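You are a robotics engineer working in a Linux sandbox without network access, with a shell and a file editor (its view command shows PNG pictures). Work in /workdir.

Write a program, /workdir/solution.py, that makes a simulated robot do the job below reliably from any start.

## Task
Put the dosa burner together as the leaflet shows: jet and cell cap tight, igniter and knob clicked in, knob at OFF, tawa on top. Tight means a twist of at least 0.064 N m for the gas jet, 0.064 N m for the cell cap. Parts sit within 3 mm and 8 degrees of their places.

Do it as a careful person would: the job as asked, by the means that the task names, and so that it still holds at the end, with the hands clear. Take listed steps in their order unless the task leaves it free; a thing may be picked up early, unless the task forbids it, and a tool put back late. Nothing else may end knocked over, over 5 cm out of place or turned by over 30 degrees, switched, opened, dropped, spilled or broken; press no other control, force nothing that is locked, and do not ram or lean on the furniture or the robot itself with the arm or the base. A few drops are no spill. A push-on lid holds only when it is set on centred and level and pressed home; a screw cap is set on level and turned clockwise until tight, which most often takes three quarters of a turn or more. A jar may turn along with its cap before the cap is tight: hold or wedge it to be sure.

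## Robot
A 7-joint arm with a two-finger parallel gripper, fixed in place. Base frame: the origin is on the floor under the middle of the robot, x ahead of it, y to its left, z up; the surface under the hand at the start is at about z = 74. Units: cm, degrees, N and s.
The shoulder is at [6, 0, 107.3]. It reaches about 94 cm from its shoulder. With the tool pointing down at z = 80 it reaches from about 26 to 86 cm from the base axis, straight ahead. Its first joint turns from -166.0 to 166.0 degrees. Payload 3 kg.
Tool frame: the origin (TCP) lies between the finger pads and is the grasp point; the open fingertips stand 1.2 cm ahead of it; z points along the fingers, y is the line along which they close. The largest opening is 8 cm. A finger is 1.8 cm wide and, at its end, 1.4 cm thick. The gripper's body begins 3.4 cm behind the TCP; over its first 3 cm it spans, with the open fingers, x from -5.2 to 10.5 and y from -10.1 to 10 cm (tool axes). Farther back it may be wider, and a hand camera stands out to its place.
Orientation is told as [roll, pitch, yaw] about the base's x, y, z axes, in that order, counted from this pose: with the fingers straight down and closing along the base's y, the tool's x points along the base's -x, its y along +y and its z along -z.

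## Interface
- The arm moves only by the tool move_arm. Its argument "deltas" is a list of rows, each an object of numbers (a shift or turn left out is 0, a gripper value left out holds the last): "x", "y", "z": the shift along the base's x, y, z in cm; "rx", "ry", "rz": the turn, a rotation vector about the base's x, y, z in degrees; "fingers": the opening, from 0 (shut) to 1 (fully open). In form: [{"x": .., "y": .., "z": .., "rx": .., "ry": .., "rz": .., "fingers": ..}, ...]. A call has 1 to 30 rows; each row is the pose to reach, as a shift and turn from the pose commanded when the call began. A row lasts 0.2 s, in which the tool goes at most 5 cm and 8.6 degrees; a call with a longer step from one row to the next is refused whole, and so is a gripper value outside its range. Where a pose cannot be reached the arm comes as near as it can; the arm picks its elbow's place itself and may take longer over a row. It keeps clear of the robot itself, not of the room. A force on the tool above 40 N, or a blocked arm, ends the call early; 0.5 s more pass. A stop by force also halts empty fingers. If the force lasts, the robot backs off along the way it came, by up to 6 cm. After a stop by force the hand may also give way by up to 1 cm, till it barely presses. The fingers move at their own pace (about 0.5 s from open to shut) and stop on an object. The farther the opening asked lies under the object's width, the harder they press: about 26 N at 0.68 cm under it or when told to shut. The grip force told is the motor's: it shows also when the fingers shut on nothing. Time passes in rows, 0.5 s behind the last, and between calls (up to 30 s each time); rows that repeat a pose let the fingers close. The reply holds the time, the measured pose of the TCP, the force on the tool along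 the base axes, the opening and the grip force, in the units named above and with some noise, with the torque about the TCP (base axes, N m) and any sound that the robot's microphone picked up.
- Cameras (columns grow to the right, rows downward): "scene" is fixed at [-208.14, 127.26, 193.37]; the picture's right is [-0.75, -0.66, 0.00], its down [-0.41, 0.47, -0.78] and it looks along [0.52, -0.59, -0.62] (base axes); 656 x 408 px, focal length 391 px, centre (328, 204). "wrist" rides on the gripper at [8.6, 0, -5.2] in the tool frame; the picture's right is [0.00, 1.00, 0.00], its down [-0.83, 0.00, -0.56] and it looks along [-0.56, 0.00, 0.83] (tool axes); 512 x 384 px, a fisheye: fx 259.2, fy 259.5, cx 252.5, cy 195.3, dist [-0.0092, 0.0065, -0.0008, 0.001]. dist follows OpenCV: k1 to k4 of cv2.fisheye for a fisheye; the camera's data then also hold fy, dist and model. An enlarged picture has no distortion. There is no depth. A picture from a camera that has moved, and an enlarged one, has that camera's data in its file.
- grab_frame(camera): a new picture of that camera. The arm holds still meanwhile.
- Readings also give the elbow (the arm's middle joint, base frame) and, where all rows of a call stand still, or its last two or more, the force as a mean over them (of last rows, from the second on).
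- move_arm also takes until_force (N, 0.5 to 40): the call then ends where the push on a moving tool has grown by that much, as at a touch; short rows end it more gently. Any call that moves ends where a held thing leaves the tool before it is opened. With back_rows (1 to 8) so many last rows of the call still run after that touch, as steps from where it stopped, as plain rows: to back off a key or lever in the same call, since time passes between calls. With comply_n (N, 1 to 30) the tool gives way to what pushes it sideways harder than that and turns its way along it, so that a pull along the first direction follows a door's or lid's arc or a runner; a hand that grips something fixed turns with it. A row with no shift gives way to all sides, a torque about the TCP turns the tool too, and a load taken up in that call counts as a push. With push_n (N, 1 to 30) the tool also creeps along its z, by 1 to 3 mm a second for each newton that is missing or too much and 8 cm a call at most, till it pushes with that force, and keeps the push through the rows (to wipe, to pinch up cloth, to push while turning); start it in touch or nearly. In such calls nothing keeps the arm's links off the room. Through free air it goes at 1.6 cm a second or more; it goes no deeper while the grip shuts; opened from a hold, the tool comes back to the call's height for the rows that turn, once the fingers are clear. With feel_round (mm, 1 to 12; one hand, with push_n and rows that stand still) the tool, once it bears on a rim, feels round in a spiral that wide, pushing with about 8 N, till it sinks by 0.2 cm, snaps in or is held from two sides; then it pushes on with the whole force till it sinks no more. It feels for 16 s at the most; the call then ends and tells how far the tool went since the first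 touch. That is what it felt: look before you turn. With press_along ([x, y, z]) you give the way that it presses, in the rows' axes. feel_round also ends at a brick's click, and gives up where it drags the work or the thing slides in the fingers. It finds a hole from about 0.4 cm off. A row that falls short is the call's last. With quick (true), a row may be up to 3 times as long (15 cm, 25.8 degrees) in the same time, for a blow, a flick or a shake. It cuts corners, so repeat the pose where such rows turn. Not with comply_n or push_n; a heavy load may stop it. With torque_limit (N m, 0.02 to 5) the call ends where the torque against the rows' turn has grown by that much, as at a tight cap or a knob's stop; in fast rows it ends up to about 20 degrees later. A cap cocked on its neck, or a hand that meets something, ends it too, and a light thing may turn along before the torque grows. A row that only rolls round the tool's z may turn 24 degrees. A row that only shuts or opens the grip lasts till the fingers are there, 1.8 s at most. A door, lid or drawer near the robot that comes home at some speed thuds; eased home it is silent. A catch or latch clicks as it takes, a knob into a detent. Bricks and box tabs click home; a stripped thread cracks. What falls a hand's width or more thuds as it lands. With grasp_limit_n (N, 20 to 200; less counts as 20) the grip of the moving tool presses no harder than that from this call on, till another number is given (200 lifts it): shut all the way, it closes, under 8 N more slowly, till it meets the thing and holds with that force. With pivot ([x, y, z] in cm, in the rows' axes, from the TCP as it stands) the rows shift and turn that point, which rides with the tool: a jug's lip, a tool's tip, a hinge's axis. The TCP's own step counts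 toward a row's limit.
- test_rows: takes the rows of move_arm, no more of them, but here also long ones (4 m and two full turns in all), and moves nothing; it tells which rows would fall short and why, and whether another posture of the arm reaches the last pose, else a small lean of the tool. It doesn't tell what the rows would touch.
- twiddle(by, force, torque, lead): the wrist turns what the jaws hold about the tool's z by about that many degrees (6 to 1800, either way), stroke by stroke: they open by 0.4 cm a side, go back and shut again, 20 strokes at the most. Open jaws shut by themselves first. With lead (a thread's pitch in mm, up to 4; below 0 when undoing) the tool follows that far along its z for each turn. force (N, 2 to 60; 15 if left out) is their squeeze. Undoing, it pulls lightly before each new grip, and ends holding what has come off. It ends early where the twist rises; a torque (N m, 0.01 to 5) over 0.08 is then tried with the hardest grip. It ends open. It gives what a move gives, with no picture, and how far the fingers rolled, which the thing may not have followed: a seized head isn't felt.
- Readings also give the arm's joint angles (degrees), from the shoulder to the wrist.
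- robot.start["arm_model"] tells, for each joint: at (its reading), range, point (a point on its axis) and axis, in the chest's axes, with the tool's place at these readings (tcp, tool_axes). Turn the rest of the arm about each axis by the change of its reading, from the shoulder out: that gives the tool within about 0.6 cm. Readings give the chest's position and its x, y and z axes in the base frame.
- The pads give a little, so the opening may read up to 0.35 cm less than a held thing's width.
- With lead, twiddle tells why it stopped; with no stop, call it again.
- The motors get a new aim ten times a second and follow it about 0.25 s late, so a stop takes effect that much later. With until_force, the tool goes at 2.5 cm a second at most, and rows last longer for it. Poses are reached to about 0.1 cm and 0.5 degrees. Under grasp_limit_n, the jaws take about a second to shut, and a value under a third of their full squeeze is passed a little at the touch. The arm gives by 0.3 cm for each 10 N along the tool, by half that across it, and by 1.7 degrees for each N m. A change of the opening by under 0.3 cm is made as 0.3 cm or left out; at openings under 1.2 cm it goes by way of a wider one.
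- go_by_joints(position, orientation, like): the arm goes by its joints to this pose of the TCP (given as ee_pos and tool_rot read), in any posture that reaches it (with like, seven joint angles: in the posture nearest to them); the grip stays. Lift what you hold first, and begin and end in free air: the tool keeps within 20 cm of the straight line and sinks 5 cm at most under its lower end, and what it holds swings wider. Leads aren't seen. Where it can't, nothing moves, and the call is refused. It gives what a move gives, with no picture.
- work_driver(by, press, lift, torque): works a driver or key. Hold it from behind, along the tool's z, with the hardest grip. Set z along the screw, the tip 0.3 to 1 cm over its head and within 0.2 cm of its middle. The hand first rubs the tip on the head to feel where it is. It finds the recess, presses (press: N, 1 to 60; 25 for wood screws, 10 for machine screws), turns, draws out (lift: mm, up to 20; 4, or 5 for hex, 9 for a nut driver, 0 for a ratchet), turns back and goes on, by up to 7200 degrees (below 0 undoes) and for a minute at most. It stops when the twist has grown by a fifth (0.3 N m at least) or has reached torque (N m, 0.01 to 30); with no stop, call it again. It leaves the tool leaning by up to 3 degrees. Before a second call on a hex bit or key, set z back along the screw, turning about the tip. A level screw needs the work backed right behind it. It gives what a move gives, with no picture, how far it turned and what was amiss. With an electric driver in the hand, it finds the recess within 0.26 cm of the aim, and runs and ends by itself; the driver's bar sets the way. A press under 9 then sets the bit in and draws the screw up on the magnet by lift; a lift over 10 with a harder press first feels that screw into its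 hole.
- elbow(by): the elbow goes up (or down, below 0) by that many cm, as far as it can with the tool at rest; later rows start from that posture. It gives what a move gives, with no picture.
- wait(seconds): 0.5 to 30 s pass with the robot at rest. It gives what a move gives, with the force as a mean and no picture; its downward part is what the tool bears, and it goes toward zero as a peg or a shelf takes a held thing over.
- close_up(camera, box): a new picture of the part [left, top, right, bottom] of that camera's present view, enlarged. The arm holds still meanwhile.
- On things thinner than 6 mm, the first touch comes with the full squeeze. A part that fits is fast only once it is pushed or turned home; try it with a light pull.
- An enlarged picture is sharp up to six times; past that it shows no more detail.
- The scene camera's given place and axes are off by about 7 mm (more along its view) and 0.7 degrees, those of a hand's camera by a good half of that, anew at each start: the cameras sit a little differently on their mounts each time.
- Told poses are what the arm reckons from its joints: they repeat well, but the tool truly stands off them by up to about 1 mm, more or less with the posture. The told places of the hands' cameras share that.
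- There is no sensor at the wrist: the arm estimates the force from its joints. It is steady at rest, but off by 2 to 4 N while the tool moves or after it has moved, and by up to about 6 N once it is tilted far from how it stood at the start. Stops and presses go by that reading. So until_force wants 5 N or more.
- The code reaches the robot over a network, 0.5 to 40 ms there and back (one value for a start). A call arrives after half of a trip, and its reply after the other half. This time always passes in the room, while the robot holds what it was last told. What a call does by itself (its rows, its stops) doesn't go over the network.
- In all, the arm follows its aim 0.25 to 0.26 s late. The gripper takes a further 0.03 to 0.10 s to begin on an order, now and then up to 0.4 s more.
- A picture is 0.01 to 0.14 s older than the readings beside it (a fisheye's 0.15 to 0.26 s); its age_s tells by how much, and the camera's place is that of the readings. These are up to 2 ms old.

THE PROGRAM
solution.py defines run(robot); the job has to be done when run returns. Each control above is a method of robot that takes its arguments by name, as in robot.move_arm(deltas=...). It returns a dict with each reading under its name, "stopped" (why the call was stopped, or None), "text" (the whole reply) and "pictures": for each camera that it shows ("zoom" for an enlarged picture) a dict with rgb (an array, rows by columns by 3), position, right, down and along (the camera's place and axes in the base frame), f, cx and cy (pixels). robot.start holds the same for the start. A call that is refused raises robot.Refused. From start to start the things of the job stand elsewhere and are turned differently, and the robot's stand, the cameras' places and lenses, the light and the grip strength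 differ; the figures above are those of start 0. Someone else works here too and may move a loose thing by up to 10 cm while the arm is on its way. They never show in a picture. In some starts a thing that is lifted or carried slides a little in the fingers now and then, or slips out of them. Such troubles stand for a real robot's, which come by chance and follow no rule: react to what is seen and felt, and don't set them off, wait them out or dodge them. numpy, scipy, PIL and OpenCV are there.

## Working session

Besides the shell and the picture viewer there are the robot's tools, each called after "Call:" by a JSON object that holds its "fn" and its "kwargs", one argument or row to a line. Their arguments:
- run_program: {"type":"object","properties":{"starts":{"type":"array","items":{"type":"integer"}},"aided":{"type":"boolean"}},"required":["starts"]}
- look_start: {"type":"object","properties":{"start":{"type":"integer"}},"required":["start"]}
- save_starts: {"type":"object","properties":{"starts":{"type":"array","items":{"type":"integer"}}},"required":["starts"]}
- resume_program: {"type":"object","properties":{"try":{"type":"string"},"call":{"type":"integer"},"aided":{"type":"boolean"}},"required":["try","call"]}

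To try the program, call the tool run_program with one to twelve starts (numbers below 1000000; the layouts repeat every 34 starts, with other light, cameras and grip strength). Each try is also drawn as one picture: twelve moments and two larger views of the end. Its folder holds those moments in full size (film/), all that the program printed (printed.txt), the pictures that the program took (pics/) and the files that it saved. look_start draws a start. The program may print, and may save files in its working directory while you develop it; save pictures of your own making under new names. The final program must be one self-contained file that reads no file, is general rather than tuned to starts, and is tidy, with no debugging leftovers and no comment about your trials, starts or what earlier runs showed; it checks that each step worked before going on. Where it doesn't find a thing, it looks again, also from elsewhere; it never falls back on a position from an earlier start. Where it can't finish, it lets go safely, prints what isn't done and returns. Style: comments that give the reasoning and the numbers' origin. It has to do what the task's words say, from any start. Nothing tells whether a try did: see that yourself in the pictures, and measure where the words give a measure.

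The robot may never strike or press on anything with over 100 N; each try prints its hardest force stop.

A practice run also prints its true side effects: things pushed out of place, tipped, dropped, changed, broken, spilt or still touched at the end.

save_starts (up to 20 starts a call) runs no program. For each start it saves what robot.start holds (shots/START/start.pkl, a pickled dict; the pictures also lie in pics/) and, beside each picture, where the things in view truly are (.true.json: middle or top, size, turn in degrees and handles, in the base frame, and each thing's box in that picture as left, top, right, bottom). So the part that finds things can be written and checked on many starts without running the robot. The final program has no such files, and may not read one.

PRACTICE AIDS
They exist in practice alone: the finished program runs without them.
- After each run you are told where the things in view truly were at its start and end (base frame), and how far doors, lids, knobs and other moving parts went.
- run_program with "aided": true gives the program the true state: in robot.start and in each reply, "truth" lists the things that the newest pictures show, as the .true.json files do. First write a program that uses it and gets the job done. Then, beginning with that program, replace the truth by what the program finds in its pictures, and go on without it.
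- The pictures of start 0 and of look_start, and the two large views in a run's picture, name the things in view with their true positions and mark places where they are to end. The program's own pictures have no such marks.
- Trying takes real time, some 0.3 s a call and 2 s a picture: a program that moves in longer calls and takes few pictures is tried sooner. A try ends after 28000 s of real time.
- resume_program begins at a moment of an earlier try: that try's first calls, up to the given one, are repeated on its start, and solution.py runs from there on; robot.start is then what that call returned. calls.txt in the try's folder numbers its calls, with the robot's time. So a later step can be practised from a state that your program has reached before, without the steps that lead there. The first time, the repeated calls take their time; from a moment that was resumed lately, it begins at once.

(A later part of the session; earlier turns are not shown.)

Call:
{"fn": "run_program", "kwargs": {
  "starts": [0,1,2,3,4,5,6,7,8,9,10,11],
  "aided": true
}}

```text
start 0: the program ran to its end; ended at 17 s after 19 calls; force stops 0; side effects: none; picture: runs/024_start0/film.png
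truly, at the start (base frame, cm): steel burner body middle [49.6, 39.7, 78.7], turned -45.0 degrees; drip pan middle [14.9, 59.9, 75.7], turned -131.0 degrees; burner cup middle [38.5, 57.0, 76.3], turned -46.0 degrees; flame ring middle [32.4, 51.0, 75.8], turned -46.0 degrees; burner top middle [29.7, 43.3, 75.7], turned 43.0 degrees; round pan stand middle [33.2, 73.1, 78.0], turned -46.0 degrees; igniter cell middle [74.2, 8.6, 77.5], turned -40.0 degrees; black iron tawa middle [71.5, 20.2, 77.4], turned -130.0 degrees; gas jet middle [29.1, 55.0, 75.7], turned -41.0 degrees; spark igniter middle [44.4, 67.2, 75.6], turned 65.0 degrees; gas knob middle [68.9, 3.3, 76.2], turned -40.0 degrees; cell cap middle [56.6, 14.9, 75.9], turned -40.0 degrees; parts board middle [71.1, 19.7, 75.1], turned -40.0 degrees
truly, at the end (base frame, cm): steel burner body middle [49.6, 39.7, 78.7], turned -45.0 degrees; drip pan middle [14.9, 59.9, 75.7], turned -131.0 degrees; burner cup middle [38.5, 57.0, 76.3], turned -46.0 degrees; flame ring middle [32.4, 51.0, 75.8], turned -46.0 degrees; burner top middle [29.7, 43.3, 75.7], turned 43.0 degrees; round pan stand middle [33.2, 73.1, 78.0], turned -46.0 degrees; black iron tawa middle [71.5, 20.2, 77.4], turned -130.0 degrees; gas jet middle [29.1, 55.0, 75.7], turned -41.0 degrees; spark igniter middle [44.4, 67.2, 75.6], turned 65.0 degrees; parts board middle [30.1, 63.1, 75.1], turned -46.0 degrees

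start 1: the program ran to its end; ended at 21 s after 19 calls; force stops 0; side effects: none; picture: runs/024_start1/film.png
truly, at the start (base frame, cm): steel burner body middle [50.6, 40.6, 78.7], turned -43.0 degrees; drip pan middle [14.8, 60.2, 75.7], turned 161.0 degrees; burner cup middle [40.7, 56.7, 76.3], turned -178.0 degrees; flame ring middle [32.1, 49.5, 75.8], turned -45.0 degrees; burner top middle [22.8, 45.1, 75.7], turned 0.0 degrees; round pan stand middle [32.7, 71.6, 78.0], turned -45.0 degrees; igniter cell middle [73.1, 10.6, 77.5], turned -47.0 degrees; black iron tawa middle [71.8, 22.4, 77.4], turned -137.0 degrees; gas jet middle [27.8, 52.5, 75.7], turned 118.0 degrees; spark igniter middle [45.7, 65.8, 75.6], turned 123.0 degrees; gas knob middle [67.2, 6.0, 76.2], turned -47.0 degrees; cell cap middle [56.4, 19.0, 75.9], turned -47.0 degrees; parts board middle [29.7, 61.5, 75.1], turned -45.0 degrees
truly, at the end (base frame, cm): steel burner body middle [50.6, 40.6, 78.7], turned -43.0 degrees; drip pan middle [14.8, 60.2, 75.7], turned 161.0 degrees; burner cup middle [40.7, 56.7, 76.3], turned -178.0 degrees; flame ring middle [32.1, 49.5, 75.8], turned -45.0 degrees; burner top middle [22.8, 45.1, 75.7], turned 0.0 degrees; round pan stand middle [32.7, 71.6, 78.0], turned -45.0 degrees; igniter cell middle [73.1, 10.6, 77.5], turned -47.0 degrees; black iron tawa middle [71.8, 22.4, 77.4], turned -137.0 degrees; gas jet middle [27.8, 52.5, 75.7], turned 118.0 degrees; spark igniter middle [45.7, 65.8, 75.6], turned 123.0 degrees; gas knob middle [67.2, 6.0, 76.2], turned -47.0 degrees; cell cap middle [56.4, 19.0, 75.9], turned -47.0 degrees; parts board middle [29.7, 61.5, 75.1], turned -45.0 degrees

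start 2: the program ran to its end; ended at 20 s after 19 calls; force stops 0; side effects: none; picture: runs/024_start2/film.png
truly, at the start (base frame, cm): steel burner body middle [42.2, 45.9, 78.7], turned -46.0 degrees; drip pan middle [10.6, 69.6, 75.7], turned -55.0 degrees; burner cup middle [29.4, 63.2, 76.3], turned -55.0 degrees; flame ring middle [22.3, 59.6, 75.8], turned 135.0 degrees; burner top middle [16.0, 53.5, 75.7], turned -55.0 degrees; round pan stand middle [26.8, 79.9, 78.0], turned -55.0 degrees; igniter cell middle [66.3, 18.7, 77.5], turned -45.0 degrees; black iron tawa middle [64.7, 30.5, 77.4], turned -135.0 degrees; gas jet middle [24.6, 66.0, 75.7], turned -55.0 degrees; spark igniter middle [35.6, 70.5, 75.6], turned 81.0 degrees; gas knob middle [60.5, 13.9, 76.2], turned -45.0 degrees; cell cap middle [49.4, 26.5, 75.9], turned -45.0 degrees; parts board middle [64.2, 30.1, 75.1], turned -45.0 degrees
truly, at the end (base frame, cm): steel burner body middle [42.2, 45.9, 78.7], turned -46.0 degrees; drip pan middle [10.6, 69.6, 75.7], turned -55.0 degrees; burner cup middle [29.4, 63.2, 76.3], turned -55.0 degrees; flame ring middle [22.3, 59.6, 75.8], turned 135.0 degrees; burner top middle [16.0, 53.5, 75.7], turned -55.0 degrees; round pan stand middle [26.8, 79.9, 78.0], turned -55.0 degrees; black iron tawa middle [64.7, 30.5, 77.4], turned -135.0 degrees; gas jet middle [24.6, 66.0, 75.7], turned -55.0 degrees; spark igniter middle [35.6, 70.5, 75.6], turned 81.0 degrees; parts board middle [22.1, 70.5, 75.1], turned -55.0 degrees

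start 3: the program ran to its end; ended at 17 s after 19 calls; force stops 0; side effects: none; picture: runs/024_start3/film.png
truly, at the start (base frame, cm): steel burner body middle [44.3, 41.5, 78.7], turned -47.0 degrees; drip pan middle [13.4, 62.1, 75.7], turned -45.0 degrees; burner cup middle [33.0, 59.2, 76.3], turned -45.0 degrees; flame ring middle [24.4, 55.1, 75.8], turned -122.0 degrees; burner top middle [18.4, 49.0, 75.7], turned -68.0 degrees; round pan stand middle [27.5, 75.2, 78.0], turned -45.0 degrees; igniter cell middle [67.6, 12.9, 77.5], turned -47.0 degrees; black iron tawa middle [66.2, 24.7, 77.4], turned -137.0 degrees; spark igniter middle [37.4, 65.0, 75.6], turned 98.0 degrees; gas knob middle [61.7, 8.3, 76.2], turned -47.0 degrees; cell cap middle [50.9, 21.2, 75.9], turned -47.0 degrees; parts board middle [65.8, 24.3, 75.1], turned -47.0 degrees
truly, at the end (base frame, cm): steel burner body middle [44.3, 41.5, 78.7], turned -47.0 degrees; drip pan middle [13.4, 62.1, 75.7], turned -45.0 degrees; burner cup middle [33.0, 59.2, 76.3], turned -45.0 degrees; flame ring middle [24.4, 55.1, 75.8], turned -122.0 degrees; burner top middle [18.4, 49.0, 75.7], turned -68.0 degrees; round pan stand middle [27.5, 75.2, 78.0], turned -45.0 degrees; black iron tawa middle [66.2, 24.7, 77.4], turned -137.0 degrees; gas jet middle [27.9, 61.1, 75.7], turned -45.0 degrees; spark igniter middle [37.4, 65.0, 75.6], turned 98.0 degrees; parts board middle [24.5, 65.1, 75.1], turned -45.0 degrees

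start 4: the program ran to its end; ended at 22 s after 19 calls; force stops 0; side effects: none; picture: runs/024_start4/film.png
truly, at the start (base frame, cm): steel burner body middle [37.4, 42.6, 78.7], turned -48.0 degrees; drip pan middle [5.9, 62.8, 75.7], turned -44.0 degrees; burner cup middle [25.6, 60.3, 76.3], turned -44.0 degrees; flame ring middle [19.7, 54.1, 75.8], turned -44.0 degrees; burner top middle [12.1, 50.9, 75.7], turned -107.0 degrees; round pan stand middle [19.7, 76.1, 78.0], turned -44.0 degrees; black iron tawa middle [62.9, 24.0, 77.4], turned -139.0 degrees; gas jet middle [20.4, 62.1, 75.7], turned -44.0 degrees; spark igniter middle [29.2, 68.5, 75.6], turned -109.0 degrees; cell cap middle [47.3, 21.2, 75.9], turned -49.0 degrees; parts board middle [17.0, 66.0, 75.1], turned -44.0 degrees
truly, at the end (base frame, cm): steel burner body middle [37.4, 42.6, 78.7], turned -48.0 degrees; drip pan middle [5.9, 62.8, 75.7], turned -44.0 degrees; burner cup middle [25.6, 60.3, 76.3], turned -44.0 degrees; flame ring middle [19.7, 54.1, 75.8], turned -44.0 degrees; burner top middle [12.1, 50.9, 75.7], turned -107.0 degrees; round pan stand middle [19.7, 76.1, 78.0], turned -44.0 degrees; black iron tawa middle [62.9, 24.0, 77.4], turned -139.0 degrees; gas jet middle [20.4, 62.1, 75.7], turned -44.0 degrees; spark igniter middle [29.2, 68.5, 75.6], turned -109.0 degrees; parts board middle [17.0, 66.0, 75.1], turned -44.0 degrees
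truly, parts that move: dosa box inner wall turns from 90 (shut) to 0 (open) degrees: -0 at the start, -0 to -0 on the way, -0 at the end

start 5: the program ran to its end; ended at 17 s after 19 calls; force stops 0; side effects: none; picture: runs/024_start5/film.png
truly, at the start (base frame, cm): steel burner body middle [54.4, 36.8, 78.7], turned -42.0 degrees; drip pan middle [23.0, 59.3, 75.7], turned -37.0 degrees; burner cup middle [45.3, 55.6, 76.3], turned -45.0 degrees; flame ring middle [39.2, 49.5, 75.8], turned -45.0 degrees; burner top middle [32.3, 39.9, 75.7], turned -19.0 degrees; round pan stand middle [39.7, 71.6, 78.0], turned -45.0 degrees; igniter cell middle [80.0, 10.6, 77.5], turned -46.0 degrees; black iron tawa middle [78.6, 22.4, 77.4], turned -136.0 degrees; gas jet middle [36.2, 56.6, 75.7], turned 92.0 degrees; spark igniter middle [49.6, 64.2, 75.6], turned 52.0 degrees; gas knob middle [74.2, 5.9, 76.2], turned -46.0 degrees; cell cap middle [63.2, 18.7, 75.9], turned -46.0 degrees; parts board middle [78.1, 22.0, 75.1], turned -46.0 degrees
truly, at the end (base frame, cm): steel burner body middle [54.4, 36.8, 78.7], turned -42.0 degrees; drip pan middle [23.0, 59.3, 75.7], turned -37.0 degrees; burner cup middle [45.3, 55.6, 76.3], turned -45.0 degrees; flame ring middle [39.2, 49.5, 75.8], turned -45.0 degrees; burner top middle [32.3, 39.9, 75.7], turned -19.0 degrees; round pan stand middle [39.7, 71.6, 78.0], turned -45.0 degrees; black iron tawa middle [78.6, 22.4, 77.4], turned -136.0 degrees; gas jet middle [36.2, 56.6, 75.7], turned 92.0 degrees; spark igniter middle [49.6, 64.2, 75.6], turned 52.0 degrees; parts board middle [36.8, 61.5, 75.1], turned -45.0 degrees

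start 6: the program ran to its end; ended at 19 s after 19 calls; force stops 0; side effects: none; picture: runs/024_start6/film.png
truly, at the start (base frame, cm): steel burner body middle [50.6, 47.4, 78.7], turned -41.0 degrees; drip pan middle [15.4, 65.5, 75.7], turned -59.0 degrees; burner cup middle [37.4, 64.0, 76.3], turned -41.0 degrees; flame ring middle [31.8, 57.5, 75.8], turned -41.0 degrees; burner top middle [25.6, 49.4, 75.7], turned -50.0 degrees; round pan stand middle [30.8, 79.6, 78.0], turned -41.0 degrees; black iron tawa middle [71.5, 27.0, 77.4], turned -133.0 degrees; gas jet middle [32.1, 65.6, 75.7], turned -41.0 degrees; spark igniter middle [42.8, 75.1, 75.6], turned -116.0 degrees; gas knob middle [67.8, 10.3, 76.2], turned -43.0 degrees; cell cap middle [56.3, 22.6, 75.9], turned -43.0 degrees; parts board middle [28.5, 69.3, 75.1], turned -41.0 degrees
truly, at the end (base frame, cm): steel burner body middle [50.6, 47.4, 78.7], turned -41.0 degrees; drip pan middle [15.4, 65.5, 75.7], turned -59.0 degrees; burner cup middle [37.4, 64.0, 76.3], turned -41.0 degrees; flame ring middle [31.8, 57.5, 75.8], turned -41.0 degrees; burner top middle [25.6, 49.4, 75.7], turned -50.0 degrees; round pan stand middle [30.8, 79.6, 78.0], turned -41.0 degrees; black iron tawa middle [71.5, 27.0, 77.4], turned -133.0 degrees; gas jet middle [32.1, 65.6, 75.7], turned -41.0 degrees; spark igniter middle [42.8, 75.1, 75.6], turned -116.0 degrees; parts board middle [28.5, 69.3, 75.1], turned -41.0 degrees

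start 7: the program ran to its end; ended at 18 s after 19 calls; force stops 0; side effects: none; picture: runs/024_start7/film.png
truly, at the start (base frame, cm): steel burner body middle [48.5, 36.9, 78.7], turned -45.0 degrees; drip pan middle [13.0, 57.6, 75.7], turned 111.0 degrees; burner cup middle [37.5, 55.4, 76.3], turned -43.0 degrees; flame ring middle [31.6, 49.1, 75.8], turned -43.0 degrees; burner top middle [25.4, 39.8, 75.7], turned -128.0 degrees; round pan stand middle [31.5, 71.2, 78.0], turned -43.0 degrees; igniter cell middle [75.0, 9.4, 77.5], turned -39.0 degrees; black iron tawa middle [72.2, 20.9, 77.4], turned -129.0 degrees; gas jet middle [32.3, 57.1, 75.7], turned -43.0 degrees; spark igniter middle [44.2, 65.9, 75.6], turned 169.0 degrees; gas knob middle [69.7, 4.1, 76.2], turned -39.0 degrees; cell cap middle [57.3, 15.5, 75.9], turned -39.0 degrees
truly, at the end (base frame, cm): steel burner body middle [48.5, 36.9, 78.7], turned -45.0 degrees; drip pan middle [13.0, 57.6, 75.7], turned 111.0 degrees; burner cup middle [37.5, 55.4, 76.3], turned -43.0 degrees; flame ring middle [31.6, 49.1, 75.8], turned -43.0 degrees; burner top middle [25.4, 39.8, 75.7], turned -128.0 degrees; round pan stand middle [31.5, 71.2, 78.0], turned -43.0 degrees; black iron tawa middle [72.2, 20.9, 77.4], turned -129.0 degrees; gas jet middle [32.3, 57.1, 75.7], turned -43.0 degrees; spark igniter middle [44.2, 65.9, 75.6], turned 169.0 degrees; parts board middle [28.8, 61.0, 75.1], turned -43.0 degrees

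start 8: the program ran to its end; ended at 18 s after 19 calls; force stops 0; side effects: none; picture: runs/024_start8/film.png
truly, at the start (base frame, cm): steel burner body middle [46.5, 36.7, 78.7], turned -46.0 degrees; drip pan middle [11.6, 54.9, 75.7], turned -113.0 degrees; burner cup middle [35.2, 52.0, 76.3], turned -44.0 degrees; flame ring middle [25.5, 44.9, 75.8], turned 66.0 degrees; burner top middle [20.2, 39.0, 75.7], turned -178.0 degrees; round pan stand middle [29.3, 67.9, 78.0], turned -44.0 degrees; igniter cell middle [69.2, 4.6, 77.5], turned -45.0 degrees; black iron tawa middle [67.4, 16.3, 77.4], turned -135.0 degrees; gas knob middle [63.5, -0.3, 76.2], turned -45.0 degrees; cell cap middle [52.2, 12.2, 75.9], turned -45.0 degrees; parts board middle [67.0, 15.9, 75.1], turned -45.0 degrees
truly, at the end (base frame, cm): steel burner body middle [46.5, 36.7, 78.7], turned -46.0 degrees; drip pan middle [11.6, 54.9, 75.7], turned -113.0 degrees; burner cup middle [35.2, 52.0, 76.3], turned -44.0 degrees; flame ring middle [25.5, 44.9, 75.8], turned 66.0 degrees; burner top middle [20.2, 39.0, 75.7], turned -178.0 degrees; round pan stand middle [29.3, 67.9, 78.0], turned -44.0 degrees; black iron tawa middle [67.4, 16.3, 77.4], turned -135.0 degrees; gas jet middle [30.0, 53.8, 75.7], turned -44.0 degrees; spark igniter middle [44.9, 56.9, 75.6], turned -110.0 degrees; parts board middle [26.6, 57.8, 75.1], turned -44.0 degrees

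start 9: the program ran to its end; ended at 17 s after 19 calls; force stops 0; side effects: none; picture: runs/024_start9/film.png
truly, at the start (base frame, cm): steel burner body middle [50.0, 47.3, 78.7], turned -46.0 degrees; drip pan middle [18.5, 65.6, 75.7], turned -45.0 degrees; burner cup middle [39.5, 63.6, 76.3], turned -174.0 degrees; flame ring middle [32.1, 56.6, 75.8], turned -45.0 degrees; burner top middle [27.9, 48.4, 75.7], turned 120.0 degrees; round pan stand middle [32.7, 78.6, 78.0], turned -45.0 degrees; igniter cell middle [72.8, 17.5, 77.5], turned -47.0 degrees; black iron tawa middle [71.4, 29.2, 77.4], turned -137.0 degrees; gas knob middle [66.8, 12.8, 76.2], turned -47.0 degrees; cell cap middle [56.1, 25.8, 75.9], turned -47.0 degrees
truly, at the end (base frame, cm): steel burner body middle [50.0, 47.3, 78.7], turned -46.0 degrees; drip pan middle [18.5, 65.6, 75.7], turned -45.0 degrees; burner cup middle [39.5, 63.6, 76.3], turned -174.0 degrees; flame ring middle [32.1, 56.6, 75.8], turned -45.0 degrees; burner top middle [27.9, 48.4, 75.7], turned 120.0 degrees; round pan stand middle [32.7, 78.6, 78.0], turned -45.0 degrees; black iron tawa middle [71.4, 29.2, 77.4], turned -137.0 degrees; gas jet middle [29.2, 61.4, 75.7], turned 125.0 degrees; spark igniter middle [49.3, 67.8, 75.6], turned -136.0 degrees; parts board middle [29.7, 68.6, 75.1], turned -45.0 degrees

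start 10: the program ran to its end; ended at 19 s after 19 calls; force stops 0; side effects: none; picture: runs/024_start10/film.png
truly, at the start (base frame, cm): steel burner body middle [52.6, 42.3, 78.7], turned -45.0 degrees; drip pan middle [18.7, 64.9, 75.7], turned -148.0 degrees; burner cup middle [39.4, 58.8, 76.3], turned -50.0 degrees; flame ring middle [32.8, 53.2, 75.8], turned -50.0 degrees; burner top middle [23.8, 50.6, 75.7], turned -144.0 degrees; round pan stand middle [35.3, 75.2, 78.0], turned -50.0 degrees; igniter cell middle [75.0, 12.7, 77.5], turned -51.0 degrees; black iron tawa middle [74.6, 24.5, 77.4], turned -141.0 degrees; gas jet middle [30.5, 59.0, 75.7], turned 124.0 degrees; spark igniter middle [49.2, 67.9, 75.6], turned 95.0 degrees; gas knob middle [68.7, 8.5, 76.2], turned -51.0 degrees; cell cap middle [59.0, 22.2, 75.9], turned -51.0 degrees; parts board middle [31.5, 65.4, 75.1], turned -50.0 degrees
truly, at the end (base frame, cm): steel burner body middle [52.6, 42.3, 78.7], turned -45.0 degrees; drip pan middle [18.7, 64.9, 75.7], turned -148.0 degrees; burner cup middle [39.4, 58.8, 76.3], turned -50.0 degrees; flame ring middle [32.8, 53.2, 75.8], turned -50.0 degrees; burner top middle [23.8, 50.6, 75.7], turned -144.0 degrees; round pan stand middle [35.3, 75.2, 78.0], turned -50.0 degrees; igniter cell middle [75.0, 12.7, 77.5], turned -51.0 degrees; black iron tawa middle [74.6, 24.5, 77.4], turned -141.0 degrees; gas jet middle [30.5, 59.0, 75.7], turned 124.0 degrees; spark igniter middle [49.2, 67.9, 75.6], turned 95.0 degrees; gas knob middle [68.7, 8.5, 76.2], turned -51.0 degrees; cell cap middle [59.0, 22.2, 75.9], turned -51.0 degrees; parts board middle [31.5, 65.4, 75.1], turned -50.0 degrees

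start 11: the program ran to its end; ended at 17 s after 19 calls; force stops 0; side effects: none; picture: runs/024_start11/film.png
truly, at the start (base frame, cm): steel burner body middle [47.2, 42.9, 78.7], turned -46.0 degrees; drip pan middle [14.3, 58.1, 75.7], turned -40.0 degrees; burner cup middle [34.6, 57.2, 76.3], turned -44.0 degrees; flame ring middle [28.6, 51.0, 75.8], turned -44.0 degrees; burner top middle [23.3, 45.0, 75.7], turned -44.0 degrees; round pan stand middle [28.7, 73.1, 78.0], turned -44.0 degrees; igniter cell middle [71.1, 14.8, 77.5], turned -45.0 degrees; black iron tawa middle [69.4, 26.5, 77.4], turned -135.0 degrees; gas jet middle [29.4, 59.0, 75.7], turned -44.0 degrees; spark igniter middle [40.8, 64.0, 77.0], turned -44.0 degrees; gas knob middle [65.3, 10.0, 76.2], turned -45.0 degrees; cell cap middle [54.1, 22.6, 75.9], turned -45.0 degrees; parts board middle [69.0, 26.1, 75.1], turned -45.0 degrees
truly, at the end (base frame, cm): steel burner body middle [47.2, 42.9, 78.7], turned -46.0 degrees; drip pan middle [14.3, 58.1, 75.7], turned -40.0 degrees; burner cup middle [34.6, 57.2, 76.3], turned -44.0 degrees; flame ring middle [28.6, 51.0, 75.8], turned -44.0 degrees; burner top middle [23.3, 45.0, 75.7], turned -44.0 degrees; round pan stand middle [28.7, 73.1, 78.0], turned -44.0 degrees; black iron tawa middle [69.4, 26.5, 77.4], turned -135.0 degrees; gas jet middle [29.4, 59.0, 75.7], turned -44.0 degrees; spark igniter middle [40.8, 64.0, 77.0], turned -44.0 degrees; parts board middle [26.0, 63.0, 75.1], turned -44.0 degrees
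truly, parts that move: dosa box inner wall turns from 90 (shut) to 0 (open) degrees: -0 at the start, -0 to -0 on the way, -0 at the end
```

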